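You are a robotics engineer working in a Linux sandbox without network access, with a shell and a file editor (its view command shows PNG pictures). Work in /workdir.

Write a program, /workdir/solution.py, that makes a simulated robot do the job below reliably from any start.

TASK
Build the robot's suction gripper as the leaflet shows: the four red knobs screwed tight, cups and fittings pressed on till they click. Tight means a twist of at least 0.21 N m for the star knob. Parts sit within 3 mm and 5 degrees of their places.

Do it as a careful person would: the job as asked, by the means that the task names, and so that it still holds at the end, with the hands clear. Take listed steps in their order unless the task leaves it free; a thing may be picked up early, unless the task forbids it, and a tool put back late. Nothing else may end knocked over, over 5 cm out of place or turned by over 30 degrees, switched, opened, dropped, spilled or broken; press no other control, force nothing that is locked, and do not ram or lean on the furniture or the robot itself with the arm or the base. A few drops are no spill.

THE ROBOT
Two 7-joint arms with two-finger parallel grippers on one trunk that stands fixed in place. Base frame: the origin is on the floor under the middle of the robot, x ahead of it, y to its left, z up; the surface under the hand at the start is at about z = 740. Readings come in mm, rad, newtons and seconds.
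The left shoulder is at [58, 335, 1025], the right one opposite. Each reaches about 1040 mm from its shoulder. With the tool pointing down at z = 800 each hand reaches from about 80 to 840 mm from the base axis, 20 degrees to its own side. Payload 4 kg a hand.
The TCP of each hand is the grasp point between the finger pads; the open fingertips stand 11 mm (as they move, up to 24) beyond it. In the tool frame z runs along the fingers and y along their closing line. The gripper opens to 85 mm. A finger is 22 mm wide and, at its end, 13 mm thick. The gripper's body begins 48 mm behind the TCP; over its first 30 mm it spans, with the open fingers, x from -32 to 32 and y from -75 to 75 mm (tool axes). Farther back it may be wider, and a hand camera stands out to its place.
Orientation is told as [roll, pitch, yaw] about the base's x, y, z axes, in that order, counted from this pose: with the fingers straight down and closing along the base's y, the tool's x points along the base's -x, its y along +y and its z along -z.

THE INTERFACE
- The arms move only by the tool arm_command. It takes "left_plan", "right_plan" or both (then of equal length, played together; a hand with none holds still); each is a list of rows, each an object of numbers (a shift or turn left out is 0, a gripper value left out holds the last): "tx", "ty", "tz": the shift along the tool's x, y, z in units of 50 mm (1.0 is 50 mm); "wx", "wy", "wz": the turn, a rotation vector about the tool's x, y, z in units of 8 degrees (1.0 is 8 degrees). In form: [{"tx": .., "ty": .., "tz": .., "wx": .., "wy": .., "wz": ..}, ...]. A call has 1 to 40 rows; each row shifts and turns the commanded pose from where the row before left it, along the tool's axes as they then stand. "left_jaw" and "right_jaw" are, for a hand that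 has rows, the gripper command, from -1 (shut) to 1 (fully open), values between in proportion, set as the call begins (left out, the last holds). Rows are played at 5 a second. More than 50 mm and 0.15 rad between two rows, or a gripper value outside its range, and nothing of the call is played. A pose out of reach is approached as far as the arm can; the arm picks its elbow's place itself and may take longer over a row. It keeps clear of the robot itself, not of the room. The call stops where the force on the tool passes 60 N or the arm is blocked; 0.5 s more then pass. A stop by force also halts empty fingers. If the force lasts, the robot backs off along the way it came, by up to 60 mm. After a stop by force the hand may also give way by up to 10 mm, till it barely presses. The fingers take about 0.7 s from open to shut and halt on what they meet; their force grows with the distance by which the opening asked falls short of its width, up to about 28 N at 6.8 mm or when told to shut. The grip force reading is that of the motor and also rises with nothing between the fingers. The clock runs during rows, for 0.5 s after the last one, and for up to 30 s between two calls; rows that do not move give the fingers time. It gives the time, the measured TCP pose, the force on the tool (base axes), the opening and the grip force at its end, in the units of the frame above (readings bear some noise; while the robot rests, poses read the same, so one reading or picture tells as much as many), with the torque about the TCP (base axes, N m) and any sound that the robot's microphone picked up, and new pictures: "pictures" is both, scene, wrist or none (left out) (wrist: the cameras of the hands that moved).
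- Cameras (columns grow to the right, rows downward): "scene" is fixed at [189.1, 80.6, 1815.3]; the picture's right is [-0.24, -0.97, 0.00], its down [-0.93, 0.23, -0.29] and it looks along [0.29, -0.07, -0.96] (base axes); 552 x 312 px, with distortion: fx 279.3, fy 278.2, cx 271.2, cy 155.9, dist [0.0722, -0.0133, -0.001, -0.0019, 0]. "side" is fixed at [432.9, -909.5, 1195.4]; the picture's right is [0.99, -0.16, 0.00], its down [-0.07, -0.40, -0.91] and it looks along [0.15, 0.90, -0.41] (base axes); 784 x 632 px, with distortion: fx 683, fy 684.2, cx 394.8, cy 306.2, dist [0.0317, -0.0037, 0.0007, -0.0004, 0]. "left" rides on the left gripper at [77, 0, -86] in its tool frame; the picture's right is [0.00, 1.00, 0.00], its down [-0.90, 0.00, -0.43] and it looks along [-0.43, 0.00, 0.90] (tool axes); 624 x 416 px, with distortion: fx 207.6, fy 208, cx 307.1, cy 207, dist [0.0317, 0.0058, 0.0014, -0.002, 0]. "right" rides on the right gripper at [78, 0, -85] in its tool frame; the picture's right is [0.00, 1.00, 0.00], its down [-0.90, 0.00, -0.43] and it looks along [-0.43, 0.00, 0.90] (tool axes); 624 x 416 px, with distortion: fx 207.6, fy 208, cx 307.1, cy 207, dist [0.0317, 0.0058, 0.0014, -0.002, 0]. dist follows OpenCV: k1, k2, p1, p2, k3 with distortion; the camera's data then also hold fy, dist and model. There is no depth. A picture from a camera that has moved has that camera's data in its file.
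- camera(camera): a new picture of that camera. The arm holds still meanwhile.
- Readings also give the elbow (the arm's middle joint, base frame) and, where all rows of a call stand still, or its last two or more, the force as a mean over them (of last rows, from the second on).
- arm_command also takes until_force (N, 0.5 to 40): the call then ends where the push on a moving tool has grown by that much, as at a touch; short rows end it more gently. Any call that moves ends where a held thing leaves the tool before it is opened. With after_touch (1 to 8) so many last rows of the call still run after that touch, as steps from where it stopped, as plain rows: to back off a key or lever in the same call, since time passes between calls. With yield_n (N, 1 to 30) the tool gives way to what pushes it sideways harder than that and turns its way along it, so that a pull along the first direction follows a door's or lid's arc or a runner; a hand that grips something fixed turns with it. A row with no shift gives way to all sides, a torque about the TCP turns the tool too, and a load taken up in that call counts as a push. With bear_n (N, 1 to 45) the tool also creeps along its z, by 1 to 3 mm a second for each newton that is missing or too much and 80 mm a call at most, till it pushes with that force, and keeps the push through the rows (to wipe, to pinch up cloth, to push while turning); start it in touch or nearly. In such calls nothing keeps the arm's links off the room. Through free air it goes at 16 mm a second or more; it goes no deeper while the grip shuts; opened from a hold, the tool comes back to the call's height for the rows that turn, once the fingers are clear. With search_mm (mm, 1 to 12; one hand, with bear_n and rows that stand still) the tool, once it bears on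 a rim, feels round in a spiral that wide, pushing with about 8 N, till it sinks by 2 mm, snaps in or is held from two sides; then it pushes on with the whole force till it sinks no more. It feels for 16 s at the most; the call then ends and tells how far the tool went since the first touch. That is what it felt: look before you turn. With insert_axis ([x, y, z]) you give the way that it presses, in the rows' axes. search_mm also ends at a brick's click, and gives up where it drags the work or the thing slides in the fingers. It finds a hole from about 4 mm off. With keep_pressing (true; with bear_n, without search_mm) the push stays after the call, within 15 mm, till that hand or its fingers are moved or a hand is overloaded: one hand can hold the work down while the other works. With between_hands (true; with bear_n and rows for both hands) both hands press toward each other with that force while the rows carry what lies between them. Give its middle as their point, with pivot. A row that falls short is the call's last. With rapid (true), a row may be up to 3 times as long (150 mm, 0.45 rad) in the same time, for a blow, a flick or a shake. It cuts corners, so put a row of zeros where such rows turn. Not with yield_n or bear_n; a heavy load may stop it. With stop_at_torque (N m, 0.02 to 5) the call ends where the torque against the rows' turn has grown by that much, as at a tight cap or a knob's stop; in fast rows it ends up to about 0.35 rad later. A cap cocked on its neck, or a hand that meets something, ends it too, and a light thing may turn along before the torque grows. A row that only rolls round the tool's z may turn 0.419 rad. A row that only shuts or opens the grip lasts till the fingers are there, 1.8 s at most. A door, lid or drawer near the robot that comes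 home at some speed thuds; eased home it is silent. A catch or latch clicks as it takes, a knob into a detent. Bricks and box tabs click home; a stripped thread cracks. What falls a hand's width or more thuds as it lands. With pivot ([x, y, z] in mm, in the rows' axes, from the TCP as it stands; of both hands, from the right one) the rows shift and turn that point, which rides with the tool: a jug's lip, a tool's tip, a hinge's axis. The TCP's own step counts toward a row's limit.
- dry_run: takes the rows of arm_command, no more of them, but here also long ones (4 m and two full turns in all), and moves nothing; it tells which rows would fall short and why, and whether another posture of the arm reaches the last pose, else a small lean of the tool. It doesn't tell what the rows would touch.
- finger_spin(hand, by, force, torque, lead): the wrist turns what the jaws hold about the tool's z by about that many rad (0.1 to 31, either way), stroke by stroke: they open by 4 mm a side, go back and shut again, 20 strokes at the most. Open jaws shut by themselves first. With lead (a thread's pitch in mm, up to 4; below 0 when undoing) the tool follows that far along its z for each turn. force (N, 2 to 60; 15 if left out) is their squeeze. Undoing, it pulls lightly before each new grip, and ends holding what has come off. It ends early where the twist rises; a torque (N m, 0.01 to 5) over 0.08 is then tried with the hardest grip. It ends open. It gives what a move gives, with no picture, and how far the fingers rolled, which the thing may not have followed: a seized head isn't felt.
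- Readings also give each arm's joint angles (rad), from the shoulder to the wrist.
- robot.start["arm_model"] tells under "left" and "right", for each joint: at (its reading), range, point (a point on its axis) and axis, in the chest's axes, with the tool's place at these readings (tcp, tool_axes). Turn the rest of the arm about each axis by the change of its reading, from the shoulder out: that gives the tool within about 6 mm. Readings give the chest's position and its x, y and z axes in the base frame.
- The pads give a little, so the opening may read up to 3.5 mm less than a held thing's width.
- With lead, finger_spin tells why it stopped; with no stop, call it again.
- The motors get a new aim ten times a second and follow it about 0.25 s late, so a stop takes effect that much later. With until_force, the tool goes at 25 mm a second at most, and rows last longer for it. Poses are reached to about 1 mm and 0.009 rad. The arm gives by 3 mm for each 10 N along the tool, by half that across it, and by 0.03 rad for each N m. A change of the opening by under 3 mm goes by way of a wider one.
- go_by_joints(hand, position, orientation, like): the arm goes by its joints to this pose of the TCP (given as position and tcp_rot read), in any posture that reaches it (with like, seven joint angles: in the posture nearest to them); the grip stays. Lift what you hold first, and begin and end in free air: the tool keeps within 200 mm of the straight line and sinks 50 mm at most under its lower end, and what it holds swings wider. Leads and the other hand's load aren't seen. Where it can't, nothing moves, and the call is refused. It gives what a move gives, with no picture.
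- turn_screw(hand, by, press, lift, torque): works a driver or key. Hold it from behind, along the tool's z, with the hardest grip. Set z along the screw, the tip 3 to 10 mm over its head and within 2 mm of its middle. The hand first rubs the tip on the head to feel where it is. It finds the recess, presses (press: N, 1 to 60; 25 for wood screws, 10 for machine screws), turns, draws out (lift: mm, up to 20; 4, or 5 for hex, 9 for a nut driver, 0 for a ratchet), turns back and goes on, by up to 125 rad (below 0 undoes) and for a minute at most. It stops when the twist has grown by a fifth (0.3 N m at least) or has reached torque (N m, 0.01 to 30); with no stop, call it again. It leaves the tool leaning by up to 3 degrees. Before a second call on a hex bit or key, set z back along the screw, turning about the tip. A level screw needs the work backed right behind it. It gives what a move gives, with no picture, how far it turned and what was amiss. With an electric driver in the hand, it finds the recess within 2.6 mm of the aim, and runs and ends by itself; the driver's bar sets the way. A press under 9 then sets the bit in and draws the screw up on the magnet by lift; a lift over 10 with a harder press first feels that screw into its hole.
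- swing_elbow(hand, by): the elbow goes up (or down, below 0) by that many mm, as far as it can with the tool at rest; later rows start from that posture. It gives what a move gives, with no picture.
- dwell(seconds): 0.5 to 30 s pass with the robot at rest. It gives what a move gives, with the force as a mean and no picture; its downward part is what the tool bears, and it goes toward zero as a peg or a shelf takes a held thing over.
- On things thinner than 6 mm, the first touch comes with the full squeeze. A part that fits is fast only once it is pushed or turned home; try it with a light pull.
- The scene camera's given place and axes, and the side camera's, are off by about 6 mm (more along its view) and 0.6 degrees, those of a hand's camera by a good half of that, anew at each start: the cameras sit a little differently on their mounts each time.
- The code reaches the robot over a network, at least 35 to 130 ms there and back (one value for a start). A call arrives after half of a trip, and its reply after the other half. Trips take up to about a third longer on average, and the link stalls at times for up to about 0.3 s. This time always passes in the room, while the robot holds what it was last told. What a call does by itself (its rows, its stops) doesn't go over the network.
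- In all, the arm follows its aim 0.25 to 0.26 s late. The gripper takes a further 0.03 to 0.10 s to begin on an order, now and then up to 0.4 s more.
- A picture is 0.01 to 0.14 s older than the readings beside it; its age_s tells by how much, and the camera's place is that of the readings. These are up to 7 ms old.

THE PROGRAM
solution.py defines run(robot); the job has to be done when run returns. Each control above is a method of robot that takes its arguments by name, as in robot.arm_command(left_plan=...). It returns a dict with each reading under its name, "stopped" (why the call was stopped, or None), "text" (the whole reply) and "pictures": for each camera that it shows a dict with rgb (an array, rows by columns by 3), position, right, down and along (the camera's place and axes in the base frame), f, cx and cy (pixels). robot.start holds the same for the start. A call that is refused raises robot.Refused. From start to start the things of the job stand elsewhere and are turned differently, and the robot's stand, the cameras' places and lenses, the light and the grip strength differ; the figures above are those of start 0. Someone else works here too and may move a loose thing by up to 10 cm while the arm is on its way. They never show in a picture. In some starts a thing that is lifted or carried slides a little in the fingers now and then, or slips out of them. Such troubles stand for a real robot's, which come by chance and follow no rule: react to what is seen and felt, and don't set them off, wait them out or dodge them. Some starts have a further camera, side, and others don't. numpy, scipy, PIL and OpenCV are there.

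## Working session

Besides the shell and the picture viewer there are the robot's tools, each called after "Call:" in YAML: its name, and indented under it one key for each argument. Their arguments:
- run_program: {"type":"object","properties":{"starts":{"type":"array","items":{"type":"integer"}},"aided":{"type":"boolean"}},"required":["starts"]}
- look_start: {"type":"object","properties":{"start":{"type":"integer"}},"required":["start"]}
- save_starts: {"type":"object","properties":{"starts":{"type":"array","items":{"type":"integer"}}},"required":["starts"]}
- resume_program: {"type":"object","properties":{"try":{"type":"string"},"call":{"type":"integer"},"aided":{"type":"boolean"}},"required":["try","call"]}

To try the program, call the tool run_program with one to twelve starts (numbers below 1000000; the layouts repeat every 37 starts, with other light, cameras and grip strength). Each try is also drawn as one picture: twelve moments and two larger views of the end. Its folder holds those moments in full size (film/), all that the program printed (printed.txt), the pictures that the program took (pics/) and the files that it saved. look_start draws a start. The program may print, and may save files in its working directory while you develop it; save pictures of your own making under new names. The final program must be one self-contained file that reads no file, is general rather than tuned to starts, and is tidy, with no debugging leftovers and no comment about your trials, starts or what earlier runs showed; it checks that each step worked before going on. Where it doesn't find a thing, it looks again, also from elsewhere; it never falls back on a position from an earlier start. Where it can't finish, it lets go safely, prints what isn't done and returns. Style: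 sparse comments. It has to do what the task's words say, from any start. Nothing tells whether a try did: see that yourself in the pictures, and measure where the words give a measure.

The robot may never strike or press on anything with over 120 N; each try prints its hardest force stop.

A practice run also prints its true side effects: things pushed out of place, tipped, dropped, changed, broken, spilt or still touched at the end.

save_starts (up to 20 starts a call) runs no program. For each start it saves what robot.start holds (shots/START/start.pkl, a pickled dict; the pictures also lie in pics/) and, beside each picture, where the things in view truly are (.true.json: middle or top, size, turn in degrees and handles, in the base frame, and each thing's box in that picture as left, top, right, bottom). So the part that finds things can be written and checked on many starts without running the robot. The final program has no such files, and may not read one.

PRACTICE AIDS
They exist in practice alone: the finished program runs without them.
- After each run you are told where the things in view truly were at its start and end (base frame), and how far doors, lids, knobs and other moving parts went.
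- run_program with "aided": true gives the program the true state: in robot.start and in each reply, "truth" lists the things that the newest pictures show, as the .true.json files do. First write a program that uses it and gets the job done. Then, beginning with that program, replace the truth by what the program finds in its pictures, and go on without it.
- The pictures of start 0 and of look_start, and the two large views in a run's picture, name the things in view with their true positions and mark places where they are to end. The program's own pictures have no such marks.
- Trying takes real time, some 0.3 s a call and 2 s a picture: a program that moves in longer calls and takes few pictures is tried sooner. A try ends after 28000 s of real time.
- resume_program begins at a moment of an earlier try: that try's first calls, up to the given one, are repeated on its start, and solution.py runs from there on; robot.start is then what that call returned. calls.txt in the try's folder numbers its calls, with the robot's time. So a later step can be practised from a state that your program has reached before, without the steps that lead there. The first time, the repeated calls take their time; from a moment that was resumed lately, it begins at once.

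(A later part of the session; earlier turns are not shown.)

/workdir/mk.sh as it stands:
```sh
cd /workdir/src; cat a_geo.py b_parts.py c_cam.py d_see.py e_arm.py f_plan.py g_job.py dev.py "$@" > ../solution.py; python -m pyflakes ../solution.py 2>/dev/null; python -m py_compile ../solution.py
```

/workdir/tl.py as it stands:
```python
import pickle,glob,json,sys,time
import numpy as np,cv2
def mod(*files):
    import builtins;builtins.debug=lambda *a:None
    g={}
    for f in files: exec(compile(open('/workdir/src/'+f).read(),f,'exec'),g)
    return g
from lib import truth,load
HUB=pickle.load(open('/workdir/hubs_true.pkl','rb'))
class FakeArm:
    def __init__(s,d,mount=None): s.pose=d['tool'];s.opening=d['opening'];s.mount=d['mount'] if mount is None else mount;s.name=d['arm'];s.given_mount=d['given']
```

```bash
cd /workdir; cat src/f_plan.py
```

```text
# ---------------------------------------------------------------- planning

Plan = namedtuple("Plan", "cost arm part hold width opening skew way_out place")
Stroke = namedtuple("Stroke", "plan poses")

# For a grip from above: the width, the height at which the pads meet the part, and how far behind the fingertips.
GRIPS = {"boom": (22, 13, 5), "knob": (27, 15, 7), "cup": (39.5, 29, 18), "filter": (28, 21, 12),
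         "ejector": (24, 21, 10), "silencer": (17, 27, 12), "sensor": (19, 32, 13)}
ALONG = {"boom": (-27, -8, 12), "ejector": (0, -14, 14)}
MOST_TWIST, MOST_LEAN, STROKE, APPROACH = 2.45, 1.24, 4 * np.pi / 3, 65.0
YAWS = np.array([frame(axes=turn_z(k * np.pi / 12)) for k in range(24)])
ON_SIDE = frame(axes=turn([np.pi / 2, 0, 0])) @ YAWS[::12]
RISE = UP * np.array([0, 10, 20, 32, 45, 60, 80])[:, None]


class Slot:
    """Where a part belongs: on the hub or on another slot's part. It first touches entry mm higher."""

    def __init__(self, kind, base, position, entry, yaw=0.0):
        self.kind, self.base, self.entry, self.part = kind, base, entry, None
        self.offset = frame(position, turn_z(yaw))

    @property
    def pose(self):
        base = self.base
        if isinstance(base, Slot):
            base = base.part.pose if base.part else base.pose
        return base @ self.offset

    def bodies(self):
        return [(solid, self.pose) for solid in SHAPES[self.kind]]


def leaflet_steps(hub):
    booms = [Slot("boom", hub, heading(a) * (STUD_RADIUS + 37) + UP * PLATE_TOP, 24, a) for a in DIAGONALS]
    knobs = [Slot("knob", hub, heading(a) * STUD_RADIUS + UP * 82, 2) for a in DIAGONALS]
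    cups = [Slot("cup", boom, (38, 0, 21), 10) for boom in booms]
    ejector = Slot("ejector", hub, (0, 0, PLATE_TOP), 9, -np.pi / 2)
    return booms + knobs + cups + [Slot("filter", hub, (60, 0, PLATE_TOP), 11), ejector,
                                   Slot("silencer", ejector, (18, 0, 31), 10), Slot("sensor", hub, (-60, 0, PLATE_TOP), 10)]


def make_holds(width, facings, pitches, contacts, offsets):
    """Poses of the tool in a part's frame: every facing, pitch, point of contact and place of that on the pads."""
    axes = facings[:, None, :3, :3] @ turn(np.outer(pitches, [0, 1, 0])) @ TOOL_DOWN
    on_pad = np.array([(side, 0, fingertip(width) - depth) for side, depth in offsets])
    holds = np.tile(np.eye(4), (len(facings), len(pitches), len(contacts), len(offsets), 1, 1))
    holds[..., :3, :3] = axes[:, :, None, None]
    holds[..., :3, 3] = np.array(contacts, float)[:, None] - np.einsum("fpij,oj->fpoi", axes, on_pad)[:, :, None]
    return holds.reshape(-1, 4, 4)


def faces(kind):
    """The ways to clasp a part: width, frames whose y is the closing line, and points of contact."""
    width = GRIPS[kind][0]
    if kind == "boom":
        return [(width, YAWS[::12], [(x, 0, z) for x in (-46, -25, 0, 25, 46) for z in (5, 11)]),
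                (16, ON_SIDE, [(x, y, 8) for x in (-40, -15, 10) for y in (-5, 5)])]
    if kind == "ejector":
        return [(width, YAWS[::12], [(x, 0, z) for x in (-22, 0, 22) for z in (7, 15, 24)]),
                (60, YAWS[6::12], [(0, y, z) for y in (-4, 4) for z in (10, 20)])]
    heights = {"knob": (9.5, 13, 17), "cup": (29,), "filter": (9, 21, 37), "silencer": (9, 20, 32), "sensor": (10, 24, 39)}
    other = (18, YAWS, [(0, 0, 3), (0, 0, 6)]) if kind == "cup" else (2 * MIDDLES[kind][2], ON_SIDE, [MIDDLES[kind]])
    return [(width, YAWS, [(0, 0, z) for z in heights[kind]]), other]


def swept_hand(width, opening):
    shut = hand_balls(width)
    return np.vstack([hand_balls(opening), shut[shut[:, 2] > 10]])


def least_gap(poses, ways, balls, bodies, cap=8.0):
    """The least gap over each pose shifted by each of the ways."""
    moved = np.repeat(np.reshape(poses, (-1, 1, 4, 4)), np.shape(ways)[-2], 1)
    moved[..., :3, 3] += ways
    return gaps(moved, balls, bodies, cap).reshape(moved.shape[:2]).min(1)


def backwards(poses, distances):
    return -poses[..., None, :3, 2] * np.array(distances)[:, None]


def lean_of(poses):
    return np.arccos(np.clip(-poses[..., 2, 2], -1, 1))


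def strain(arm, poses, wanted_twist=0.0):
    """How awkward poses are for an arm; infinite where it cannot take them."""
    spare, twist = arm.spare_reach(poses), arm.twist(poses)
    cost = 0.25 * (twist - wanted_twist) ** 2 + np.clip(1 - spare / 25, 0, 1) * 2
    return np.where((spare > 0) & (abs(twist) < MOST_TWIST) & (lean_of(poses) < MOST_LEAN), cost, np.inf)


def crowding(gap):
    return np.where(gap > 2.5, np.maximum(7 - gap, 0) * 0.5, np.inf)


def direct_plans(part, slot, arms, bodies):
    """Ways to take an upright part from above straight to its slot, the best first."""
    kind = part.kind
    if not part.upright or part.level > TABLE or least_gap(part.pose, RISE[1:], part_balls(kind), bodies)[0] < 2.5:
        return []
    width, height, depth = GRIPS[kind]
    balls, symmetric, alongs = swept_hand(width, width + 14), kind not in OBLONG, ALONG.get(kind, [0])
    facings = YAWS[::1 if kind in ROUND else 2 if symmetric else 12]
    plans = []
    for pitch, along in itertools.product([0] if kind == "knob" else [0, -0.2, 0.2, -0.4, 0.4, -0.6, 0.6], alongs):
        if plans and min(plan.cost for plan in plans) < 2.5 + 6 * abs(pitch):
            break
        holds = make_holds(width, facings, [pitch], [(along, 0, height)], [(0, depth)])
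        places = slot.pose @ (YAWS @ holds[0] if symmetric else holds)
        costs = []
        for poses, wanted in ((part.pose @ holds, 0.0), (places, STROKE / 2 * (kind == "knob"))):
            cost = np.array([strain(arm, poses, wanted) for arm in arms])
            usable = np.isfinite(cost).any(0)
            if usable.any():
                ways = np.concatenate([backwards(poses[usable], RISE[1:, 2]), np.tile(RISE, (usable.sum(), 1, 1))], 1)
                cost[:, usable] += crowding(least_gap(poses[usable], ways[:, -7 if pitch == 0 else 0:], balls, bodies))
            costs.append(cost)
        if kind == "knob":
            costs[0] += 1.5 * (np.arange(len(holds)) % 2)
        for arm, pick, place in zip(arms, *costs):
            for i in np.argsort(pick)[:4]:
                j = place.argmin() if symmetric else i
                cost = pick[i] + place[j] + 6 * abs(pitch) + 0.6 * (along != alongs[0])
                if np.isfinite(cost):
                    plans.append(Plan(cost, arm, part, holds[i], width, width + 14, 0.0, 0 * UP, places[j] @ inverse(holds[i])))
    return sorted(plans, key=lambda plan: plan.cost)


def disorder(kind, axes):
    """How many times a part with these axes has to be turned over before it stands upright."""
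    up = axes[..., 2, :3]
    return np.where(up[..., 2] > 0.9, 0, np.where((up[..., 2] < -0.6) | ((kind == "boom") & (abs(up[..., 1]) > 0.7)), 2, 1))


def grip_pose(part, hold, skew):
    """Where the tool grips; with a skew it is turned about the vertical, and the part turns as the jaws shut."""
    tool = part.pose @ hold
    contact = apply(tool, UP * 12)
    return frame(contact, turn_z(skew)) @ shifted(tool, -contact)


def loose_plans(part, arms, bodies):
    """Ways to take a part at any tilt of the hand: first to turn it nearer to upright, then to move it as it lies."""
    now = disorder(part.kind, part.pose)
    return (turning_plans(part, arms, bodies, now - 1) if now else []) + turning_plans(part, arms, bodies, now)


def turning_options(part, arms, bodies, goal):
    """Grips that are free, and from which the part can be set down with no more disorder than the goal."""
    kind = part.kind
    as_it_lies = 0 < disorder(kind, part.pose) == goal
    skews = (0, 0.45, -0.45) if kind == "boom" else (0, 0.45, -0.45, 0.85, -0.85) if as_it_lies and abs(part.pose[2, 2]) < 0.7 else (0,)
    for width, facings, contacts in faces(kind):
        holds = make_holds(width, facings, np.radians(np.arange(-180, 180, 10)), contacts, [(0, 10), (0, 4), (-7, 4), (7, 4)])
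        base = np.tile([0, 0.5, 1, 1], len(holds) // 4) + 0.01 * length(holds[:, :3, 3] - MIDDLES[kind])
        if kind == "cup" and width < 20:
            base[gaps(holds, hand_balls(width + 2), Part(kind, np.eye(4)).bodies(), 1.0, -np.inf) < 0] = np.inf
        upright = np.repeat(facings, len(holds) // len(facings), 0).transpose(0, 2, 1)
        rests = [frame(axes=turn([0, tilt, 0])) @ upright for tilt in (0, np.pi / 2, -np.pi / 2)]
        for rest, skew in itertools.product([np.tile(part.pose, (len(holds), 1, 1))] if as_it_lies else rests, skews):
            rest[:, 2, 3] = TABLE - (SKINS[kind] @ rest[:, 2, :3].T).min(0)
            poses, places = frame(part.middle, turn_z(skew)) @ shifted(part.pose, -part.middle) @ holds, rest @ holds
            cost = base + 1.5 * (lean_of(poses) ** 2 + lean_of(places) ** 2) + 8 * abs(skew) + 10 * abs(poses[:, 2, 1])
            cost[(disorder(kind, rest) > goal) | (lean_of(places) > MOST_LEAN)] = np.inf
            before = poses @ frame(-UP * APPROACH)
            costs = np.array([cost + np.where(arm.spare_reach(before) > 0, strain(arm, poses), np.inf) for arm in arms])
            opening = min(width + 10 - part.daring * 1.6 + (60 if kind == "boom" else 40) * abs(skew), 85)
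            balls, usable = swept_hand(width, opening), np.flatnonzero(np.isfinite(costs).any(0))
            usable = usable[gaps(places[usable], balls, []) > (1 if goal else 3)]
            for some in (balls[::9], balls):
                usable = usable[gaps(poses[usable], some, bodies, cap=3.0) + part.daring > 2.5]
            for (arm, cost), i in itertools.product(zip(arms, costs), usable):
                if np.isfinite(cost[i]):
                    yield Plan(cost[i], arm, part, holds[i], width, opening, skew, None, resting(kind, rest[i, :3, :3], 0, 0))


def turning_plans(part, arms, bodies, goal, most=20):
    plans = []
    for plan in sorted(turning_options(part, arms, bodies, goal), key=lambda plan: plan.cost)[:15 * most]:
        if len(plans) >= 6 and plan.cost > min(other.cost for other in plans) + 0.5 or len(plans) >= most:
            break
        tool = grip_pose(part, plan.hold, plan.skew)
        gap = least_gap(tool, backwards(tool, (0, 12, 25, 45, 70)), swept_hand(plan.width, plan.opening), bodies)[0]
        cost = plan.cost + crowding(gap + part.daring)
        way = way_out(plan, bodies) if np.isfinite(cost) else None
        if way is not None:
            plans.append(plan._replace(cost=float(cost), way_out=way))
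    return sorted(plans, key=lambda plan: plan.cost)[:8]


def loaded_hand(kind, hold, width):
    return np.vstack([hand_balls(width), part_balls(kind, inverse(hold))])


def way_out(plan, bodies):
    """The level shift that takes a held part to where it can be lifted."""
    balls = loaded_hand(plan.part.kind, plan.hold, plan.width)
    tool = shifted(grip_pose(plan.part, plan.hold, plan.skew), UP * 2.5)
    least = min(gaps(tool, balls, bodies)[0], 2.0) - 0.8 - plan.part.daring
    if least_gap(tool, RISE[1:], balls, bodies)[0] > (3 - plan.part.daring if plan.part.level == TABLE else least):
        return 0 * UP
    for far in (20, 35, 50, 70, 100):
        ways = YAWS[:, :3, 0] * far
        ends = np.array([shifted(tool, way) for way in ways])
        room = least_gap(ends, RISE[1:], balls, bodies, 10.0) + np.minimum(plan.arm.spare_reach(ends), 0)
        for i in np.argsort(-room)[:6]:
            if room[i] > 7 and least_gap(tool, np.linspace(0 * UP, ways[i], 12), balls, bodies)[0] > least:
                return ways[i]
    return None


def rake_strokes(part, booms, arms, hub, bodies_without):
    """Ways to draw a part from under the plate with the side of a boom that is held by one end."""
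    local = apply(inverse(hub), part.middle)
    axis = abs(local[:2]).argmax()
    outward = hub[:3, axis] * np.sign(local[axis])
    need = max(PLATE_HALF + 30 - abs(local[axis]), 25)
    skin = apply(part.pose, SKINS[part.kind])
    options = []
    for end, pitch, facing in itertools.product((1, -1), (0, -0.25, 0.25, -0.5, 0.5, -0.75, 0.75), YAWS[::12]):
        hold = make_holds(22, facing[None], [pitch], [(44 * end, 0, 12)], [(0, 6)])[0]
        for angle, overlap, side in itertools.product(np.arange(-1.0, 1.01, 0.125), (14, 7), (1, -1)):
            push = turn_z(angle) @ outward
            ahead = np.cross(UP, push) * side
            back = ((skin - part.middle) @ push).min() - 11 - 3
            start = frame((*(part.middle + push * back - ahead * (55 - overlap))[:2], TABLE), turn_z(bearing(ahead * -end))) @ hold
            entry = next(far for far in range(20, 400, 10)
                         if abs(apply(inverse(hub), part.middle + push * back + ahead * (overlap - far))[:2]).max() > PLATE_HALF + 22)
            poses = np.array([shifted(start, -ahead * entry), start, shifted(start, push * (need / np.cos(angle) + 3))])
            for arm in arms:
                cost = strain(arm, poses).max() + 3 * angle ** 2 + 3 * abs(pitch) + (overlap < 10) + (end < 0)
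                if np.isfinite(cost):
                    options += [(cost + 0.15 * height, arm, hold, frame(UP * height) @ poses) for height in (4, 9, 14.5)]
    strokes, picks = [], {}
    for cost, arm, hold, poses in sorted(options, key=SCORE):
        if (arm, id(hold)) not in picks:
            costs = [strain(arm, boom.pose @ hold)
                     + crowding(least_gap(boom.pose @ hold, RISE, swept_hand(22, 36), bodies_without(boom))[0])
                     + crowding(least_gap(boom.pose, RISE[1:], part_balls("boom"), bodies_without(boom))[0]) for boom in booms]
            picks[arm, id(hold)] = booms[np.argmin(costs)] if booms and np.isfinite(min(costs)) else None
        boom = picks[arm, id(hold)]
        if boom is None:
            continue
        bodies, balls = bodies_without(boom, part), loaded_hand("boom", hold, 22)
        first, start, last = poses[:, :3, 3]
        ways = np.vstack([np.linspace(first, start, 9), np.linspace(start, last, 6), first + RISE]) - start
        if (gaps(poses[1], balls, bodies, cap=4.0)[0] > 2.2 and least_gap(poses[1], ways, balls, bodies)[0] > 2.2
                and least_gap(poses[1], ways[:9], balls, part.bodies())[0] > 1.5
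                and least_gap(part.pose, UP * 9 + np.linspace(0 * UP, last - start, 5), part_balls(part.kind),
                              [body for body in bodies if body[0] not in HUB_TOP])[0] > 1):
            strokes.append(Stroke(Plan(cost, arm, boom, hold, 22, 36, 0.0, 0 * UP, resting("boom", np.eye(3), 0, 0)), poses))
            if len(strokes) == 4:
                break
    return strokes


def free_places(world, slots, arms, plan, slot, avoid):
    """Clear places, the nearest first, where a held part can be set down; at first only such as suit its next move."""
    arm, part, kind = plan.arm, plan.part, plan.part.kind
    bodies = world.bodies(part) + [body for later in slots if not later.part for body in later.bodies()]
    turns = disorder(kind, plan.place)
    x, y = np.mgrid[TABLE_NEAR:TABLE_FAR:25, -TABLE_SIDE:TABLE_SIDE:25].reshape(2, -1)
    spots = apply(world.hub, np.stack([x, y, 0 * x + 12], 1))
    radius = length((SKINS[kind] - MIDDLES[kind])[:, :2]).max()
    room = distances(spots, bodies, cap=200.0) - radius
    usable = world.on_table(spots, radius + 35) & (room > 32) & (np.hypot(x, y) > 215 + radius)
    cost = length(spots - arm.pose[:3, 3]) + 0.4 * np.hypot(x, y) + 5 * np.maximum((130 if turns else 60) - room, 0)
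    cost += 1000 * ~world.on_table(spots, radius + 80) * bool(turns)
    for other in avoid:
        cost += 1000 * (length(spots - other.middle) < 230 + radius)
    balls, tried, spare = swept_hand(plan.width, plan.opening), [part.middle] * bool(turns), []

    def suits(place):
        if turns:
            return len(turning_plans(Part(kind, place), arms, world.bodies(part), turns - 1, most=3)) == 3
        return slot is None or any(other.cost < 9 for other in direct_plans(Part(kind, place), slot, arms, world.bodies(part)))

    for spot in spots[usable][np.argsort(cost[usable])]:
        if len(spare) > 60 or any(length(spot - other) < 60 for other in tried):
            continue
        places = frame((*spot[:2], 0)) @ YAWS @ resting(kind, plan.place[:3, :3], 0, 0)
        tools = places @ plan.hold
        costs = strain(arm, tools)
        order = [i for i in np.argsort(costs + 0.3 * wrap(yaw_of(tools) - yaw_of(arm.pose)) ** 2) if costs[i] < 4]
        for i in order[:18:3] if turns else order[:3]:
            ways = np.vstack([backwards(tools[i], (0, 25, 50)), RISE[2::2]])
            if least_gap(tools[i], ways, balls, bodies, 14.0)[0] >= min(gaps(tools[i], balls, [])[0], 12) - 0.1:
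                tried.append(spot)
                if suits(places[i]):
                    yield places[i]
                    break
                spare.append(places[i])
    yield from spare


def routes(arm, goal, balls, bodies, hub):
    """Clear ways from the arm's aim to a goal, the lowest first: up, across and down."""
    start = arm.aim

    def gap(first, *goals):
        poses = np.array(arm.path(goals, 12, 0.1, first))
        return gaps(poses, balls, bodies).min() if arm.spare_reach(poses).min() > min(arm.spare_reach(start), 0) - 12 else -np.inf

    leave, arrive = np.minimum(gaps([start, goal], balls, bodies), 3.5) - 1.5
    if gap(start, goal) > 14:
        yield [goal]
    middle = apply(inverse(hub), (start[:3, 3] + goal[:3, 3]) / 2)
    for lift, detour in itertools.product((0, 25, 50, 80, 120, 170, 230, 290), (False, True)):
        z = min(max(start[2, 3], goal[2, 3]) + lift, TABLE + 380)
        up, over = arm.within_reach(at_height(start, z)), arm.within_reach(at_height(goal, z))
        across = [over]
        if detour:
            spot = apply(hub, (middle[0] - 130, middle[1], z - TABLE))
            across.insert(0, arm.within_reach(frame(spot, tool_axes(arm.easy_yaw(spot) + (arm.twist(up) + arm.twist(over)) / 2))))
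        if gap(up, *across) > 14 and gap(start, up) > leave and gap(over, goal) > arrive:
            yield [up, *across, goal]


def visibility(arm, poses, points, hub):
    """How well the hand's camera would show each point from each pose of the tool, from 0 to 1."""
    cameras = poses @ arm.mount
    local = (points - cameras[:, None, :3, 3]) @ cameras[:, :3, :3]
    u, v = np.moveaxis(arm.lens.project(local, np.eye(4)).astype(int), -1, 0)
    clear = grow(np.pad(arm.lens.hand, 1, constant_values=1), 18) == 0
    seen = clear[np.clip(v, 0, len(clear) - 1), np.clip(u, 0, clear.shape[1] - 1)] & (local[..., 2] > 60)
    eyes, points = apply(inverse(hub), cameras[:, :3, 3])[:, None], apply(inverse(hub), points)
    for z in (PLATE_UNDER, PLATE_TOP):
        crossing = points + (eyes - points) * ((z - points[:, 2]) / (eyes[..., 2] - points[:, 2]))[..., None]
        seen &= (abs(crossing[..., :2]).max(-1) > PLATE_HALF + 2) | (points[:, 2] > z)
    return seen * np.clip(1.5 - length(local) / 380, 0.05, 1)


def in_sight(eye, points, world):
    """Which points are not hidden from an eye by the parts that are fitted."""
    ways = (eye - points) / length(eye - points)[:, None]
    samples = points + ways * np.arange(14, 150, 9.0)[:, None, None]
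    bodies = [body for part in world.parts if part.mounted for body in part.bodies()]
    return distances(samples.reshape(-1, 3), bodies, cap=3.0).reshape(samples.shape[:2]).min(0) > 2


def viewpoints(arm, points, weights, world, random, earlier=None):
    """Poses of the tool with their worth for a look at the weighted points, from another side than an earlier eye."""
    count = 1500
    focus = points[random.choice(len(points), count, p=weights / weights.sum())]
    azimuth, zenith = random.uniform(-np.pi, np.pi, count), random.uniform(0.45, 1.15, count)
    outward = np.stack([np.cos(azimuth), np.sin(azimuth), 0 * azimuth], 1)
    sight = outward * np.sin(zenith)[:, None] + UP * np.cos(zenith)[:, None]
    lean = np.maximum(zenith - random.uniform(0.3, 0.9, count), 0)
    poses = np.tile(np.eye(4), (count, 1, 1))
    poses[:, :3, :3] = tool_axes((azimuth + np.pi + random.uniform(-0.9, 0.9, count))[:, None], np.cross(UP, outward) * lean[:, None])
    poses[:, :3, 3] = focus + sight * random.uniform(160, 340, (count, 1)) - poses[:, :3, :3] @ arm.mount[:3, 3]
    worth = np.exp(-0.05 * strain(arm, poses) - 0.15 * lean - length(poses[:, :3, 3] - arm.aim[:3, 3]) / 4000)
    if earlier is not None:
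        worth *= np.minimum(length(sight - (earlier - focus) / length(earlier - focus)[:, None]), 0.9) ** 2
    usable = np.flatnonzero(worth)[:400]
    usable = usable[gaps(poses[usable], hand_balls(85), world.bodies(), cap=25.0) > 22]
    chief = np.argsort(-weights)[:500]
    poses, shown = poses[usable], visibility(arm, poses[usable], points[chief], world.hub) * weights[chief] * worth[usable, None]
    choices = [(shown[i] @ in_sight((poses[i] @ arm.mount)[:3, 3], points[chief], world), arm, poses[i])
               for i in np.argsort(-shown.sum(1))[:40]]
    return [choice for choice in sorted(choices, key=SCORE, reverse=True)[:5] if choice[0] > 0]
```

```bash
cd /workdir; cat src/g_job.py
```

```text
# ---------------------------------------------------------------- the job

def another_first(choices, part):
    first = part.failures // 2 % len(choices)
    return choices[first:] + choices[:first]


class Job:
    def __init__(self, robot):
        self.link = Link(robot)
        self.both = [Arm(self.link, name) for name in ("left", "right")]
        self.random = np.random.default_rng(0)
        self.arms, self.slots = [], []
        self.world = self.held = self.as_gripped = None

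    # ------------------------------------------------------------ moving

    def park(self, arm):
        if not arm.parked:
            if self.world:
                self.go(arm, arm.rest_pose(), alone=False)
            else:
                self.fly(arm, arm.rest_pose())
            arm.unwind()
            arm.parked = True

    def fly(self, arm, *goals):
        """Moves high above the table, for as long as it is not known what stands there."""
        up = at_height(arm.aim, max(arm.aim[2, 3], TABLE + 300))
        self.follow(arm, [arm.within_reach(pose) for pose in (up, *goals)], opening=85)

    def make_way_for(self, arm):
        self.park(self.both[self.both[0] is arm])

    def route(self, arm, goal, then=()):
        """A clear way to the goal from which the arm can also go on through further poses, or None."""
        self.make_way_for(arm)
        return self.own_route(arm, goal, then)

    def own_route(self, arm, goal, then=()):
        if self.held:
            balls, bodies = loaded_hand(self.held.part.kind, self.held.hold, self.held.width), self.world.bodies(self.held.part)
        else:
            balls, bodies = hand_balls(arm.opening), self.world.bodies()
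        for way in itertools.islice(routes(arm, goal, balls, bodies, self.world.hub), 3):
            if arm.can_follow(way + list(then)):
                return way
        return None

    def follow(self, arm, way, opening=None):
        arrived = arm.move(*way, opening=opening)
        self.check_grip()
        if not arrived:
            raise Trouble("the arm was stopped on its way")

    def go(self, arm, goal, then=(), alone=True):
        way = self.route(arm, goal, then) if alone else self.own_route(arm, goal)
        if way is None:
            raise Trouble("there is no clear way for the arm")
        self.follow(arm, way)

    # ------------------------------------------------------------ looking

    def find_hub(self):
        views = [View(picture) for name, picture in self.link.state["pictures"].items() if name != "side"]
        for arm in self.both:
            self.park(arm)
        for attempt in range(3):
            hub = spot_plate(views)
            self.arms = [arm for arm in self.both if hub is not None
                         and arm.spare_reach(frame(hub[:3, 3] + UP * 130, TOOL_DOWN)) > -25]
            circled = [view for arm in self.arms for view in self.circle(arm, hub[:3, 3], attempt * 0.2)]
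            hub = calibrate(hub, circled) if circled else None
            if hub is not None:
                return face_filter_side(hub, circled), circled
            for arm, y in itertools.product(self.both, (120, 380)):
                views.append(self.look_down(arm, np.array([450 + 60 * attempt, arm.side * y, TABLE + 330]), 0))
        raise Trouble("the hub was not found")

    def circle(self, arm, centre, phase):
        self.make_way_for(arm)
        self.fly(arm)
        for twist, z in ((0, 300), (-2.3, 200), (-0.8, 150), (0.8, 200), (2.3, 150)):
            yaw = arm.easy_yaw(centre) + arm.side * twist * (1 - phase)
            arm.move(arm.within_reach(frame(centre + UP * z - heading(yaw) * (z - 190) * 0.6, tool_axes(yaw))), opening=85)
            yield arm.look()

    def look_down(self, arm, spot, twist):
        self.make_way_for(arm)
        self.fly(arm, frame(spot, tool_axes(arm.easy_yaw(spot) + twist)))
        return arm.look()

    def survey(self):
        hub, views = self.find_hub()
        for side, y in itertools.product((-1, 1), (60, 270, 480)):
            arm, spot = max(self.arms, key=lambda arm: arm.side * side), apply(hub, (80, side * y, 305))
            twist = wrap(bearing(hub[:3, 1] * side) - arm.easy_yaw(spot))
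            views.append(self.look_down(arm, spot, np.clip(twist, -2.3, 2.3)))
        self.world, self.slots = World(hub, views), leaflet_steps(hub)
        for view in views:
            view.arm.lens = self.world.prepare(view)
        self.world.discover(views[::-1], views)
        self.search(views)

    def look(self, arm):
        view = self.world.prepare(arm.look())
        if not self.held:
            self.world.revise(view)
        return view

    def look_at(self, points, weights=None, earlier=None):
        weights = np.ones(len(points)) if weights is None else weights
        choices = [choice for arm in self.arms for choice in viewpoints(arm, points, weights, self.world, self.random, earlier)]
        for _, arm, pose in sorted(choices, key=lambda choice: -choice[0] * (0.85 if choice[1].parked else 1)):
            way = self.route(arm, pose)
            if way:
                self.follow(arm, way)
                if arm.opening < 80:
                    arm.set_jaws(85)
                return self.look(arm)
        raise Trouble("there is no place to look from")

    def search(self, seen=()):
        """Looks for the missing parts: along the way they went, on and under the plate, and all over the table."""
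        world = self.world
        x, y = np.mgrid[TABLE_NEAR + 20:TABLE_FAR:22, -TABLE_SIDE + 20:TABLE_SIDE:22].reshape(2, -1)
        grid, out = np.stack([x, y, 0 * x + 16], 1), np.maximum(abs(x), abs(y))
        points = apply(world.hub, np.vstack([grid[out > 62], grid[out < PLATE_HALF] + UP * PLATE_TOP]))
        out = abs(world.local(points)[:, :2]).max(1)
        weights = np.where(out < 105, 10.0 if seen else 3.0, 0.3)
        if seen:
            weights[points[:, 2] > TABLE + PLATE_TOP] = 0.3
        for kind in set(world.missing()) & set(world.trails):
            weights += 30 * np.exp(-length((points[:, None] - world.trails[kind])[..., :2]).min(1) / 45)
        weights *= world.on_table(points)
        views, fresh = list(seen), seen
        while world.missing() and len(views) < len(seen) + 20:
            for view in fresh:
                weights *= 1 - 0.85 * visibility(view.arm, view.tool[None], points, world.hub)[0] * in_sight(view.pose[:3, 3], points, world)
            fresh = [self.look_at(points, weights)]
            views += fresh
            world.discover(fresh, views, spills=not seen)

    def examine(self, part):
        """Settles from two sides how a part lies."""
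        points = apply(part.pose, SKINS[part.kind][::5])
        first = self.look_at(points)
        views = [first, self.look_at(points, earlier=first.pose[:3, 3])]
        if part in self.world.parts:
            self.world.settle(part, views)

    # ------------------------------------------------------------ gripping

    def check_grip(self):
        held = self.held
        if held and held.arm.opening < held.width - 6:
            self.held = None
            held.arm.set_jaws(held.opening)
            self.world.forget(held.part, held.arm.pose[:3, 3])
            raise Trouble(f"the {held.part.kind} slipped out of the fingers")

    def choose(self, plans, further=lambda plan: []):
        """Takes the hand to the first of the plans that the arm can carry out."""
        for plan in plans:
            tool = grip_pose(plan.part, plan.hold, plan.skew)
            out = shifted(tool, plan.way_out)
            way = self.route(plan.arm, tool @ frame(-UP * APPROACH), [tool, out, shifted(out, UP * 25)] + further(plan))
            if way:
                self.follow(plan.arm, way)
                return plan
        raise Trouble("the arm cannot take any of the planned grips")

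    def pick(self, plan):
        arm, part, world = plan.arm, plan.part, self.world
        expected = part.pose
        arm.set_jaws(plan.opening)
        view = self.look(arm)
        if part in world.parts:
            world.confirm(view, part)
        if part.kind not in OBLONG:  # its spin about its own axis does not matter
            part.pose = frame(part.pose[:3, 3], turn(np.cross(expected[:3, 2], part.pose[:3, 2])) @ expected[:3, :3])
        if part not in world.parts or not part.examined or length(apply(part.pose - expected, SKINS[part.kind])).max() > 7 + 3 * part.daring:
            part.examined &= part.upright
            raise Trouble(f"the {part.kind} is not as it was")
        tool = grip_pose(part, plan.hold, plan.skew)
        arm.move(shifted(tool, -50 * tool[:3, 2]))
        if not arm.move(tool, step=10, until_force=6) or abs(arm.set_jaws(0) - plan.width + 0.5) > 3.5:
            arm.set_jaws(plan.opening)
            arm.shift(-55 * tool[:3, 2])
            part.sureness, part.examined = 0, False
            raise Trouble(f"the {part.kind} was not gripped")
        pose, closing = arm.pose @ inverse(plan.hold), arm.pose[:3, 1]
        miss = part.middle - apply(pose, MIDDLES[part.kind])
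        part.pose = shifted(pose, (miss - closing * (miss @ closing)) * ([0, 0, 1] if plan.skew else 1))
        self.held = plan
        view = self.look(arm)
        window = world.window(view, part, 8)
        _, pose = refine([window], part.pose, np.array([[*np.cross(closing, UP), 0, 0, 0]]), step=1.5, finest=0.05)
        match, _, pixels = window.judge(pose)
        debug("in-hand", part.kind, "match %.2f" % match, (pose[:3, 3] - part.pose[:3, 3]) @ arm.pose[:3, :3], "miss", miss @ arm.pose[:3, :3])
        if match > 0.8 and pixels > 150 and length(pose[:3, 3] - part.pose[:3, 3]) < 5:
            part.pose = pose
        self.held = plan._replace(hold=inverse(part.pose) @ arm.pose)
        self.as_gripped = Part(part.kind, part.pose), view, world.masks(view, part.middle, part)("red" if part.kind == "knob" else "blue")
        for way in [UP * 2.5, plan.way_out] * int(plan.way_out.any()) + [UP * 20]:
            clear = arm.shift(way, 8)
            self.check_grip()
            if not clear:
                raise Trouble(f"the {part.kind} caught on something")

    def check_hold(self):
        """Compares a picture of the held part with how it was gripped."""
        held = self.held
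        view = self.look(held.arm)
        self.check_grip()
        return not slid(*self.as_gripped, view)

    def release(self):
        held, self.held = self.held, None
        held.arm.set_jaws(held.opening)
        held.arm.shift(-30 * held.arm.aim[:3, 2], 8)
        held.arm.move(shifted(held.arm.aim, -25 * held.arm.aim[:3, 2]))

    def set_down(self, slot=None, avoid=()):
        held = self.held
        arm, part = held.arm, held.part
        for place in itertools.islice(free_places(self.world, self.slots, self.arms, held, slot, avoid), 8):
            way = self.route(arm, shifted(place @ held.hold, UP * 25), [place @ held.hold])
            if way:
                break
        else:
            raise Trouble(f"there is no place to set the {part.kind} down")
        self.follow(arm, way)
        certain = self.check_hold() and part.upright and not part.failures
        if arm.move(shifted(place @ held.hold, UP * 12), step=5, until_force=3):
            arm.shift(-UP * 20, 3, step=3)
        self.check_grip()
        part.pose = resting(part.kind, place[:3, :3], *apply(arm.pose @ inverse(self.held.hold), MIDDLES[part.kind])[:2])
        part.sureness, part.examined = 0, certain
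        self.release()
        self.look(arm)

    # ------------------------------------------------------------ making room

    def forecast(self):
        """Goes through the open slots in thought; gives the plans for the first and the parts that will be hard to get at."""
        waiting = self.world.loose()
        built, first, blocked = self.world.bodies(*waiting), None, []
        for slot in (slot for slot in self.slots if not slot.part):
            parts = sorted((part for part in waiting if part.kind == slot.kind),
                           key=lambda part: length(part.middle - slot.pose[:3, 3]) + 200 * part.failures)
            plans = []
            for part in parts:
                plans = direct_plans(part, slot, self.arms, built + [b for other in waiting if other is not part for b in other.bodies()])
                if plans:
                    break
            if parts:
                waiting.remove(plans[0].part if plans else parts[0])
                blocked += [(parts[0], slot)] * (not plans)
            first = plans if first is None else first
            built = built + slot.bodies()
        return first, blocked

    def rescue(self, part, slot, behind=()):
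        """Moves a part, or else one that is in its way, to where it is easier to get at."""
        world = self.world
        if part.sureness < 0.3:
            self.look_at(apply(part.pose, SKINS[part.kind][::5]))
            if part not in world.parts:
                return
        booms = [boom for boom in world.loose("boom") if boom is not part and boom.upright]
        plans = loose_plans(part, self.arms, world.bodies(part))
        covered = abs(world.local(part.middle)[:2]).max() < PLATE_HALF + (12 if plans else 45) and part.level == TABLE
        if covered and (not plans or plans[0].cost > 6.5 or part.failures % 2):
            strokes = rake_strokes(part, booms, self.arms, world.hub, world.bodies)
            if strokes:
                return self.rake(part, another_first(strokes, part))
        if plans:
            self.pick(self.choose(another_first(plans, part)))
            return self.set_down(slot, behind)
        near = sorted((other for other in world.loose() if other not in (part, *behind)), key=lambda other: length(other.middle - part.middle))
        for count in range(1, min(len(near), 6) * (len(behind) < 2)):
            def without(*parts):
                return world.bodies(*parts, *near[:count])
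            if loose_plans(part, self.arms, without(part)) or covered and rake_strokes(part, booms, self.arms, world.hub, without):
                return self.rescue(near[count - 1], None, (*behind, part))
        part.examined = False
        raise Trouble(f"the {part.kind} cannot be got at")

    def rake(self, part, strokes):
        plan = self.choose([stroke.plan for stroke in strokes], lambda plan: next(list(s.poses) for s in strokes if s.plan is plan))
        self.pick(plan)
        arm = plan.arm
        first, start, last = next(stroke.poses for stroke in strokes if stroke.plan is plan) @ inverse(plan.hold) @ self.held.hold
        self.go(arm, shifted(first, UP * 20))
        if not self.check_hold():
            raise Trouble("the boom slid in the fingers")
        arm.move(first)
        entered = arm.move(start, step=10, until_force=5)
        if entered:
            arm.move(last, step=3, until_force=8)
            way = arm.aim[:3, 3] - start[:3, 3]
            part.pose, part.examined = shifted(part.pose, way * max(1 - 3 / (length(way) + 1e-9), 0)), False
            arm.move(start, step=10, until_force=6)
        part.sureness = 0
        arm.move(first, step=10, until_force=6)
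        self.check_grip()
        arm.shift(UP * 20)
        self.set_down(avoid=[part])
        if not entered:
            raise Trouble(f"the boom did not get behind the {part.kind}")

    # ------------------------------------------------------------ fitting

    def mount(self, slot, plans):
        def over(plan, hold):
            return shifted(plan.place @ hold, UP * (slot.entry + 18))

        plans = sorted(plans, key=lambda plan: plan.cost + 0.8 * plan.arm.parked)
        plan = self.choose(another_first(plans[:8], plans[0].part), lambda plan: [over(plan, plan.hold), plan.place @ plan.hold])
        self.pick(plan)
        arm, part = plan.arm, plan.part
        self.go(arm, over(plan, self.held.hold))
        if not self.check_hold() and part.failures % 3 < 2:
            raise Trouble(f"the {part.kind} slid in the fingers")
        seat, errors = plan.place @ self.held.hold, []
        for height in (9, 6, 3):
            arm.move(shifted(seat, UP * (slot.entry + height)), step=5, until_force=5)
            errors.append(arm.pose[:3, 3] - arm.aim[:3, 3])
        aim = shifted(seat, -np.mean(errors, 0))
        self.link.sounds.clear()
        fit = {"boom": self.lay_boom, "knob": self.screw_knob}.get(part.kind, self.press_on)
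        try:
            fit(arm, slot, seat, aim)
        except Trouble:
            if self.held:
                arm.shift(UP * (seat[2, 3] + slot.entry + 18 - arm.aim[2, 3]), 10)
            raise
        part.pose, part.mounted, slot.part = shifted(slot.pose, -UP * 6 * (part.kind == "knob")), True, part
        self.release()
        for attempt in range(3):
            view = self.look_at(apply(part.pose, SKINS[part.kind][::5]) + UP * 10) if attempt else self.look(arm)
            match, share, _ = self.world.window(view, part).judge(part.pose)
            debug("mounted", part.kind, "%.2f %.2f" % (match, share))
            if match > 0.5 or share < 0.2 and not attempt:
                return
        slot.part = None
        self.world.forget(part)
        raise Trouble(f"the {part.kind} did not stay in its place")

    def touch(self, arm, seat, aim, force):
        """Lowers the part onto its seat; tells how far above that it stopped."""
        arm.move(at_height(aim, arm.aim[2, 3]))
        arm.move(shifted(aim, -UP * 2.5), step=3, until_force=force)
        self.check_grip()
        debug("touch", arm.pose[:3, 3] - seat[:3, 3], arm.read("contact_force"))
        return arm.pose[2, 3] - seat[2, 3]

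    def lay_boom(self, arm, slot, seat, aim):
        if self.touch(arm, seat, aim, 5) > 2:
            arm.bear([{}] * 5, bear_n=9, search_mm=4)
            if self.touch(arm, seat, frame((*arm.pose[:2, 3], aim[2, 3]), aim[:3, :3]), 6) > 4.5:
                raise Trouble("the boom did not go onto its stud")

    def holds_fast(self, arm):
        """Tries a light pull."""
        arm.move(at_height(arm.aim, arm.pose[2, 3]))
        before = arm.aim
        fast = not arm.shift(UP * 5, 3.5, step=1.5)
        self.check_grip()
        if fast:
            arm.move(before)
        return fast

    def press_on(self, arm, slot, seat, aim):
        self.touch(arm, seat, aim, 5)
        for force in (16, 24, 35):
            on_pin = arm.pose[2, 3] - seat[2, 3] < slot.entry - 3
            if self.link.latched() or not on_pin and force > 16:
                break
            arm.bear([{}] * 6, bear_n=force) if on_pin else arm.bear([{}] * 6, bear_n=22, search_mm=4)
            self.check_grip()
            debug("press", arm.pose[:3, 3] - seat[:3, 3], self.link.sounds)
        if not self.link.latched():
            raise Trouble(f"the {slot.kind} did not click")

    def screw_knob(self, arm, slot, seat, aim):
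        offsets = [heading(a) * r for r, n in ((0, 1), (1.4, 6), (2.6, 9)) for a in np.arange(n) * 2 * np.pi / n]
        for offset in offsets:
            if self.touch(arm, seat, shifted(aim, offset), 3) < 1.1:
                break
            arm.move(at_height(arm.aim, aim[2, 3] + 4.5))
        else:
            raise Trouble("the knob did not go onto its stud")
        stud = slot.pose[:3, 3]
        start = shifted(at_height(arm.aim, arm.pose[2, 3]), -UP)
        axis = stud + aim[:3, 3] - seat[:3, 3] + offset
        turned = [frame(axis - UP * a / (2 * np.pi), turn_z(-a)) @ shifted(start, -axis) for a in np.linspace(0, STROKE, 30)]
        arm.play(arm.rows([arm.aim] + turned))
        arm.aim = turned[-1]
        if not self.holds_fast(arm):
            raise Trouble("the knob's thread did not take")
        self.tighten(arm, slot, frame((*(stud + aim[:3, 3] - seat[:3, 3])[:2], arm.aim[2, 3]), arm.aim[:3, :3]))

    def tighten(self, arm, slot, centred):
        def roll(angle):
            return [{}] * 3 + [{"wz": np.degrees(angle / 11) / 8}] * 11

        held, self.held = self.held, None
        arm.move(centred, opening=held.opening - 2)
        for _ in range(7):
            arm.play([{"tz": 0.667 / 50}] + roll(-STROKE)[1:], held.opening - 2)
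            reply = arm.play(roll(STROKE), 0, stop_at_torque=0.2)
            arm.aim = shifted(arm.aim, -UP * 0.667)
            if reply["stopped"]:
                break
        for _ in range(4):
            reply = self.link.call("finger_spin", hand=arm.name, by=12, force=20, torque=0.29, lead=1)
            arm.aim, self.held = arm.pose, held
            if "torque asked" in (reply["stopped"] or ""):
                return
        self.held = None
        raise Trouble("the knob did not get tight")

    # ------------------------------------------------------------ the whole

    def let_go(self):
        """After trouble: puts down what is held, if need be on the spot."""
        for _ in range(2):
            try:
                self.check_grip()
                if self.held:
                    self.set_down()
            except Trouble as trouble:
                print(f"{trouble}.")
        if self.held:
            arm, part = self.held.arm, self.held.part
            arm.shift(UP * (TABLE - arm.aim[2, 3]), 3)
            self.world.forget(part, arm.pose[:3, 3])
            self.release()

    def rest(self, wanted=True):
        for arm in self.both * wanted:
            try:
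                self.park(arm)
            except Trouble:
                arm.shift(-60 * arm.aim[:3, 2])
                arm.shift(UP * 60)

    def step(self, slot):
        world = self.world
        if world.trails or not world.loose(slot.kind):
            self.search()
            world.trails.clear()
        for part in world.loose():
            if not part.examined:
                return self.examine(part)
        plans, blocked = self.forecast()
        blocked = [(part, own) for part, own in blocked if part.failures + part.moves < 7 or own is slot or part.level > TABLE]
        blocked.sort(key=lambda item: (item[0].failures + item[0].moves - 3 * (not item[0].upright or item[0].level > TABLE),
                                       -abs(world.local(item[0].middle)[:2]).max()))
        if not blocked and not plans:
            raise Trouble(f"no {slot.kind} was found")
        part = blocked[0][0] if blocked else plans[0].part
        part.moves += 1
        debug("step", slot.kind, part.kind, world.local(part.middle), "blocked", len(blocked))
        try:
            self.rescue(*blocked[0]) if blocked else self.mount(slot, plans)
        except Trouble:
            part.failures += 1
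            raise

    def build(self):
        self.survey()
        for slot in self.slots:
            troubles = 0
            for _ in range(80):
                if slot.part or troubles >= 20:
                    break
                try:
                    self.step(slot)
                except Trouble as trouble:
                    print(f"{trouble}; trying again.")
                    troubles += 1
                    self.let_go()
                    self.rest(troubles % 2 == 0)
            if not slot.part:
                raise Trouble(f"a {slot.kind} could not be fitted")


def run(robot):
    job = Job(robot)
    try:
        job.build()
    except Trouble as trouble:
        print(f"Stopping: {trouble}.")
    job.rest()
    undone = [slot.kind for slot in job.slots if not slot.part] if job.slots else list(COUNTS)
    print("Not fitted: " + ", ".join(undone) + "." if undone else "The gripper is built.")
```

```bash
cd /workdir; cat s1.py; cat s3.py; cat q23.py; cat lg.sh st.sh seg.sh; ls runs
```

```text
# planner-only simulation: s1.py layouts... (m12 = mirrored)
from tl import *
G=mod('a_geo.py','b_parts.py','c_cam.py','d_see.py','e_arm.py','f_plan.py','g_job.py');G['debug']=lambda *a:None;globals().update(G)
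import f2
np.set_printoptions(suppress=True,precision=0,linewidth=200)
class L: pass
class Done(Exception): pass
def make(name):
    s=int(name.lstrip('m'));w0,_=f2.world(s);lk=L();lk.state=load(s)
    M=np.diag([1,-1,1,1.]) if name[0]=='m' else np.eye(4);mir=lambda T:M@T@M
    w=World.__new__(World);w.hub=mir(w0.hub);w.trails={};w.failures={};w.leaflet=mir(w0.leaflet);w.parts=[Part(p.kind,mir(p.pose),1) for p in w0.parts]
    j=Sim.__new__(Sim);j.link=lk;j.both=[SimArm(lk,n) for n in('left','right')];j.world=w;j.held=None;j.slots=leaflet_steps(w.hub);j.log=[]
    j.arms=[a for a in j.both if a.spare_reach(frame(w.hub[:3,3]+UP*130,TOOL_DOWN))>-25];j.random=np.random.default_rng(0)
    for a in j.both: a.at=a.aim=a.rest_pose();a.parked=True;a.open=85
    return j
class SimArm(Arm):
    at=None
    pose=property(lambda s:s.at if s.at is not None else Arm.pose.fget(s))
    opening=property(lambda s:s.open)
    def read(s,w): return np.array([0,.5,0,1.4,0,1.4,-s.side*s.twist(s.aim)]) if w=='joint angles' else Arm.read(s,w)
    def can_follow(s,g): return True
    def move(s,*g,**k): s.at=s.aim=g[-1];s.parked=False;return True
    def set_jaws(s,o): s.open=o;return o
    def unwind(s): pass
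class Sim(Job):
    def look(s,arm): pass
    def look_at(s,*a,**k): pass
    def search(s): pass
    def examine(s,p): p.examined=True;p.sureness=1
    def check_hold(s): return True
    def check_grip(s): pass
    def pick(s,plan):
        T=grip_pose(plan.part,plan.hold,plan.skew);plan.arm.move(shifted(T,plan.way_out+UP*22));plan.arm.open=plan.width;s.held=plan
        s.log.append('%s:%s%s'%(plan.part.kind[:3],plan.arm.name[0],'/%.0f'%np.degrees(lean_of(T)) if lean_of(T)>.3 else ''))
    def rake(s,part,strokes): s.log.append('RAKE(%s %.1f)'%(part.kind,strokes[0].plan.cost));Job.rake(s,part,strokes)
    def mount(s,slot,plans):
        plans=sorted(plans,key=lambda p:p.cost+.8*p.arm.parked);plan=s.choose(plans[:8]);s.pick(plan);s.log.pop()
        s.go(plan.arm,shifted(plan.place@plan.hold,UP*(slot.entry+18)));plan.arm.move(plan.place@plan.hold)
        p=plan.part;p.pose,p.mounted,slot.part=shifted(slot.pose,-UP*6*(p.kind=='knob')),True,p;s.release();s.log.append('.')
    def step(s,slot):
        s.n=getattr(s,'n',0)+1
        if s.n>40: raise Done
        Job.step(s,slot)
    def survey(s): pass
if __name__=='__main__':
  for name in sys.argv[1:]:
    j=make(name);t0=time.time();G['print']=lambda m:j.log.append('['+m[:44]+']')
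    try: j.build();r='ok'
    except (Trouble,Done) as e: r='FAIL '+str(e)
    print(name,r,'%.0fs'%(time.time()-t0),' '.join(j.log).replace('. ','.')[:420],flush=True)
# does every kind x spill converge to upright?  s3.py seed n
from s1 import *
from scipy.spatial.transform import Rotation as R
rng=np.random.default_rng(int(sys.argv[1]));G['print']=lambda m:None
kinds=sys.argv[3].split(',') if len(sys.argv)>3 else list(COUNTS)
for kind in kinds:
  for spill in SPILLS[kind]:
    res=[]
    for n in range(int(sys.argv[2])):
        lay=int(rng.integers(37));j=make(str(lay));w=j.world;p=w.loose(kind)[0];slot=next(s for s in j.slots if s.kind==kind)
        while 1:
            l=rng.uniform([-180,-330],[220,330]);onp=abs(l).max()<80
            pose=resting(kind,turn_z(rng.uniform(0,6.3))@R.from_euler('xy',spill,degrees=True).as_matrix(),*apply(w.hub,[*l,0])[:2],TABLE+60*onp)
            if gaps(frame(UP*1)@pose,part_balls(kind),w.bodies(p))[0]>.5 and w.on_table(pose[:3,3],20): break
        p.pose=pose;p.sureness=1;t0=time.time();k=0;why=''
        while k<7 and not direct_plans(p,slot,j.arms,w.bodies(p)):
            k+=1;p.sureness=1
            try: j.rescue(p,slot)
            except Trouble as t:
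                p.failures+=1;why=str(t)[-14:];j.let_go()
                if p not in w.parts: k=9
            if kind=='cup' and not p.upright and p.pose[2,2]>-.6:
                y=bearing(p.pose[:3,2])+np.pi/2;p.pose=resting(kind,turn_z(y)@R.from_euler('x',60,degrees=True).as_matrix(),*p.middle[:2])
        res.append(str(k)+('' if k<5 else '(%d %s %s)'%(lay,l.round().astype(int).tolist(),why))+'/%.0fs'%(time.time()-t0))
    print(kind,spill,' '.join(res),flush=True)
# regression: survey discovery vs truth, and judge on mounted parts
from q7 import *
np.set_printoptions(precision=2)
for r in sys.argv[1:]:
    V,w=setup(r);S=[w.prepare(v) for v in V.S];t0=time.time();w.discover(S[::-1],S)
    T={}
    for i in range(len(S)):
        for p in true_parts(r,i): T[(p.kind,*p.pose[:2,3].round())]=p
    errs=[]
    for p in w.parts:
        q=min((q for q in T.values() if q.kind==p.kind),key=lambda q:length(q.middle-p.middle));e=length((q.middle-p.middle)[:2]);dy=abs(np.degrees(wrap(bearing(p.pose[:3,0])-bearing(q.pose[:3,0]))))*(p.kind in OBLONG)
        errs.append(e)
        if e>3 or dy>5: print('   ',p.kind,w.local(p.middle),'%.1f %.0f sure %.2f'%(e,dy,p.sureness))
    res={}
    slots=leaflet_steps(w.hub) if 0 else None
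    for i in range(len(S),len(V)):
        d=pickle.load(open(f'runs/{r}/v{i:03d}.pkl','rb'))
        P=true_parts(r,i);near=[p for p in P if p.mounted and p.tilt<3 and 55<d['tool'][2,3]-p.middle[2]<100 and length((d['tool'][:3,3]-p.middle)[:2])<45 and 25<d['opening']<60]
        if not near: continue
        p=min(near,key=lambda p:length(d['tool'][:3,3]-p.middle));w.parts=P;v=V[i]
        m,s,_=w.window(v,p).judge(p.pose);res.setdefault(p.kind,[]).append('%d/%d'%(m*100,s*100))
    print(r,len(errs),'err %.1f'%np.mean(errs),' '.join(k[:3]+':'+','.join(x[:6]) for k,x in res.items()),flush=True)
# lg.sh run t0 [n]
grep '^####' runs/$1/log.txt | awk -v a=$2 '$2>=a' | grep -v 'truth-in\|in-hand\|slid [a-z]* [-0-9]\|confirm' | cut -c6- | sed -E 's/\[array.*//; s/(\.[0-9])[0-9]+/\1/g; s/  +/ /g; s/PRINT //; s/; trying again//; s/\[0\. 0\. 0\.\]//; s/step [a-z]+ /> /; s/\[ /[/g; s/ \]/]/g; s/the //' | cut -c1-110 | head -${3:-30}
for r in "$@"; do echo "== $r"; grep '^####' runs/$r/log.txt | grep ' step \|PRINT\|settle\| pick ' | cut -c6- | sed -E 's/\[array.*//; s/blocked /b/; s/(\.[0-9])[0-9]+/\1/g; s/  +/ /g; s/\[0\. 0\. 0\.\]//; s/step [a-z]+ /> /; s/; trying again//' | cut -c1-90 | awk '/ pick /{printf " | %s %s %s/%s",$3,$4,$6,$8;next}{printf "\n%s",$0}END{print ""}' | tail -n +2 | head -${N:-40}; done
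# seg.sh run t0 t1 [width]
awk -v a=$2 -v b=$3 '$1=="####"{if($2>=a&&$2<=b)print;p=0;next} /^    \|/{if(p)print;next} $1>=a&&$1<=b{p=1;print;next}{p=0}' runs/$1/log.txt | grep -v 'every row' | sed -E 's/ arm_co//; s/; the commanded pose.*//; s/the force on the tool changed by as much as was asked/TOUCH/; s/\(left hand\)|\(right hand\)//; s/, /,/g; s/ j\[[^]]*\]//' | cut -c1-${4:-170}
003_start0
004_start0
005_start0
006_start0
007_start0
008_start0
009_start0
010_start0
011_start0
012_start0
013_start0
014_start0
015_start0
016_start1
016_start16
016_start2
016_start33
017_start20
017_start24
018_start20
018_start24
019_start11
019_start17
019_start2
019_start22
019_start33
019_start35
020_start16
020_start21
020_start22
020_start29
020_start35
020_start4
021_start38
021_start44
021_start49
021_start58
021_start62
021_start64
021_start70
021_start72
022_start74
022_start77
022_start79
022_start80
022_start83
022_start87
022_start92
022_start94
023_start101
023_start107
023_start109
023_start112
023_start113
023_start118
023_start132
023_start136
```

```bash
cd /workdir; (timeout 550 python s1.py 2 21 35 25 4 11 > o1.txt 2>&1 &) ; timeout 550 python q23.py 023_start132 022_start74 022_start94 021_start38 2>&1 | tail -20; sleep 5; cat o1.txt
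```

```text
023_start132 15 err 1.2 boo:85/57,87/62,83/53,86/62,85/66,37/32 kno:96/99,95/99,96/99,97/99 cup:96/99,95/99,96/99,97/99 fil:60/6 eje:93/96 sil:97/54 sen:92/99
022_start74 16 err 0.8 boo:86/63,87/63,85/53
    ejector [ -56.48 -161.09   20.5 ] 2.2 178 sure 0.35
    filter [ -17.91 -256.78   21.  ] 3.8 0 sure 0.27
022_start94 16 err 0.9 boo:86/62,85/62,86/52
    ejector [ 283.42 -280.42   20.5 ] 4.3 0 sure 0.25
    filter [ -94.14 -480.38   21.  ] 3.1 0 sure 0.18
021_start38 16 err 1.5 boo:87/63,86/62,81/53,86/54,91/62,37/28 kno:92/99,95/99,94/99,95/99 cup:97/99,96/99,96/99,96/99 fil:65/7 sen:90/99
2 ok 15s eje:r kno:r kno:r kno:r/30 RAKE(knob 2.6) boo:r kno:r ................
21 ok 38s kno:r/20 boo:l/20 kno:l RAKE(cup 5.3) boo:l RAKE(cup 3.4) boo:l cup:r cup:r/20 ................
35 ok 19s cup:r boo:r fil:l/20 RAKE(silencer 3.0) boo:r ................
25 ok 20s kno:l/20 kno:l cup:r cup:r/40 RAKE(knob 1.6) boo:l kno:r ................
```

```bash
cd /workdir; cat o1.txt | tail -2; sh mk.sh t_drop.py
```

```text
25 ok 20s kno:l/20 kno:l cup:r cup:r/40 RAKE(knob 1.6) boo:l kno:r ................
4 ok 22s boo:r/20 RAKE(knob 6.9) boo:r RAKE(knob 4.5) boo:l kno:l/40 kno:r kno:l ................
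```

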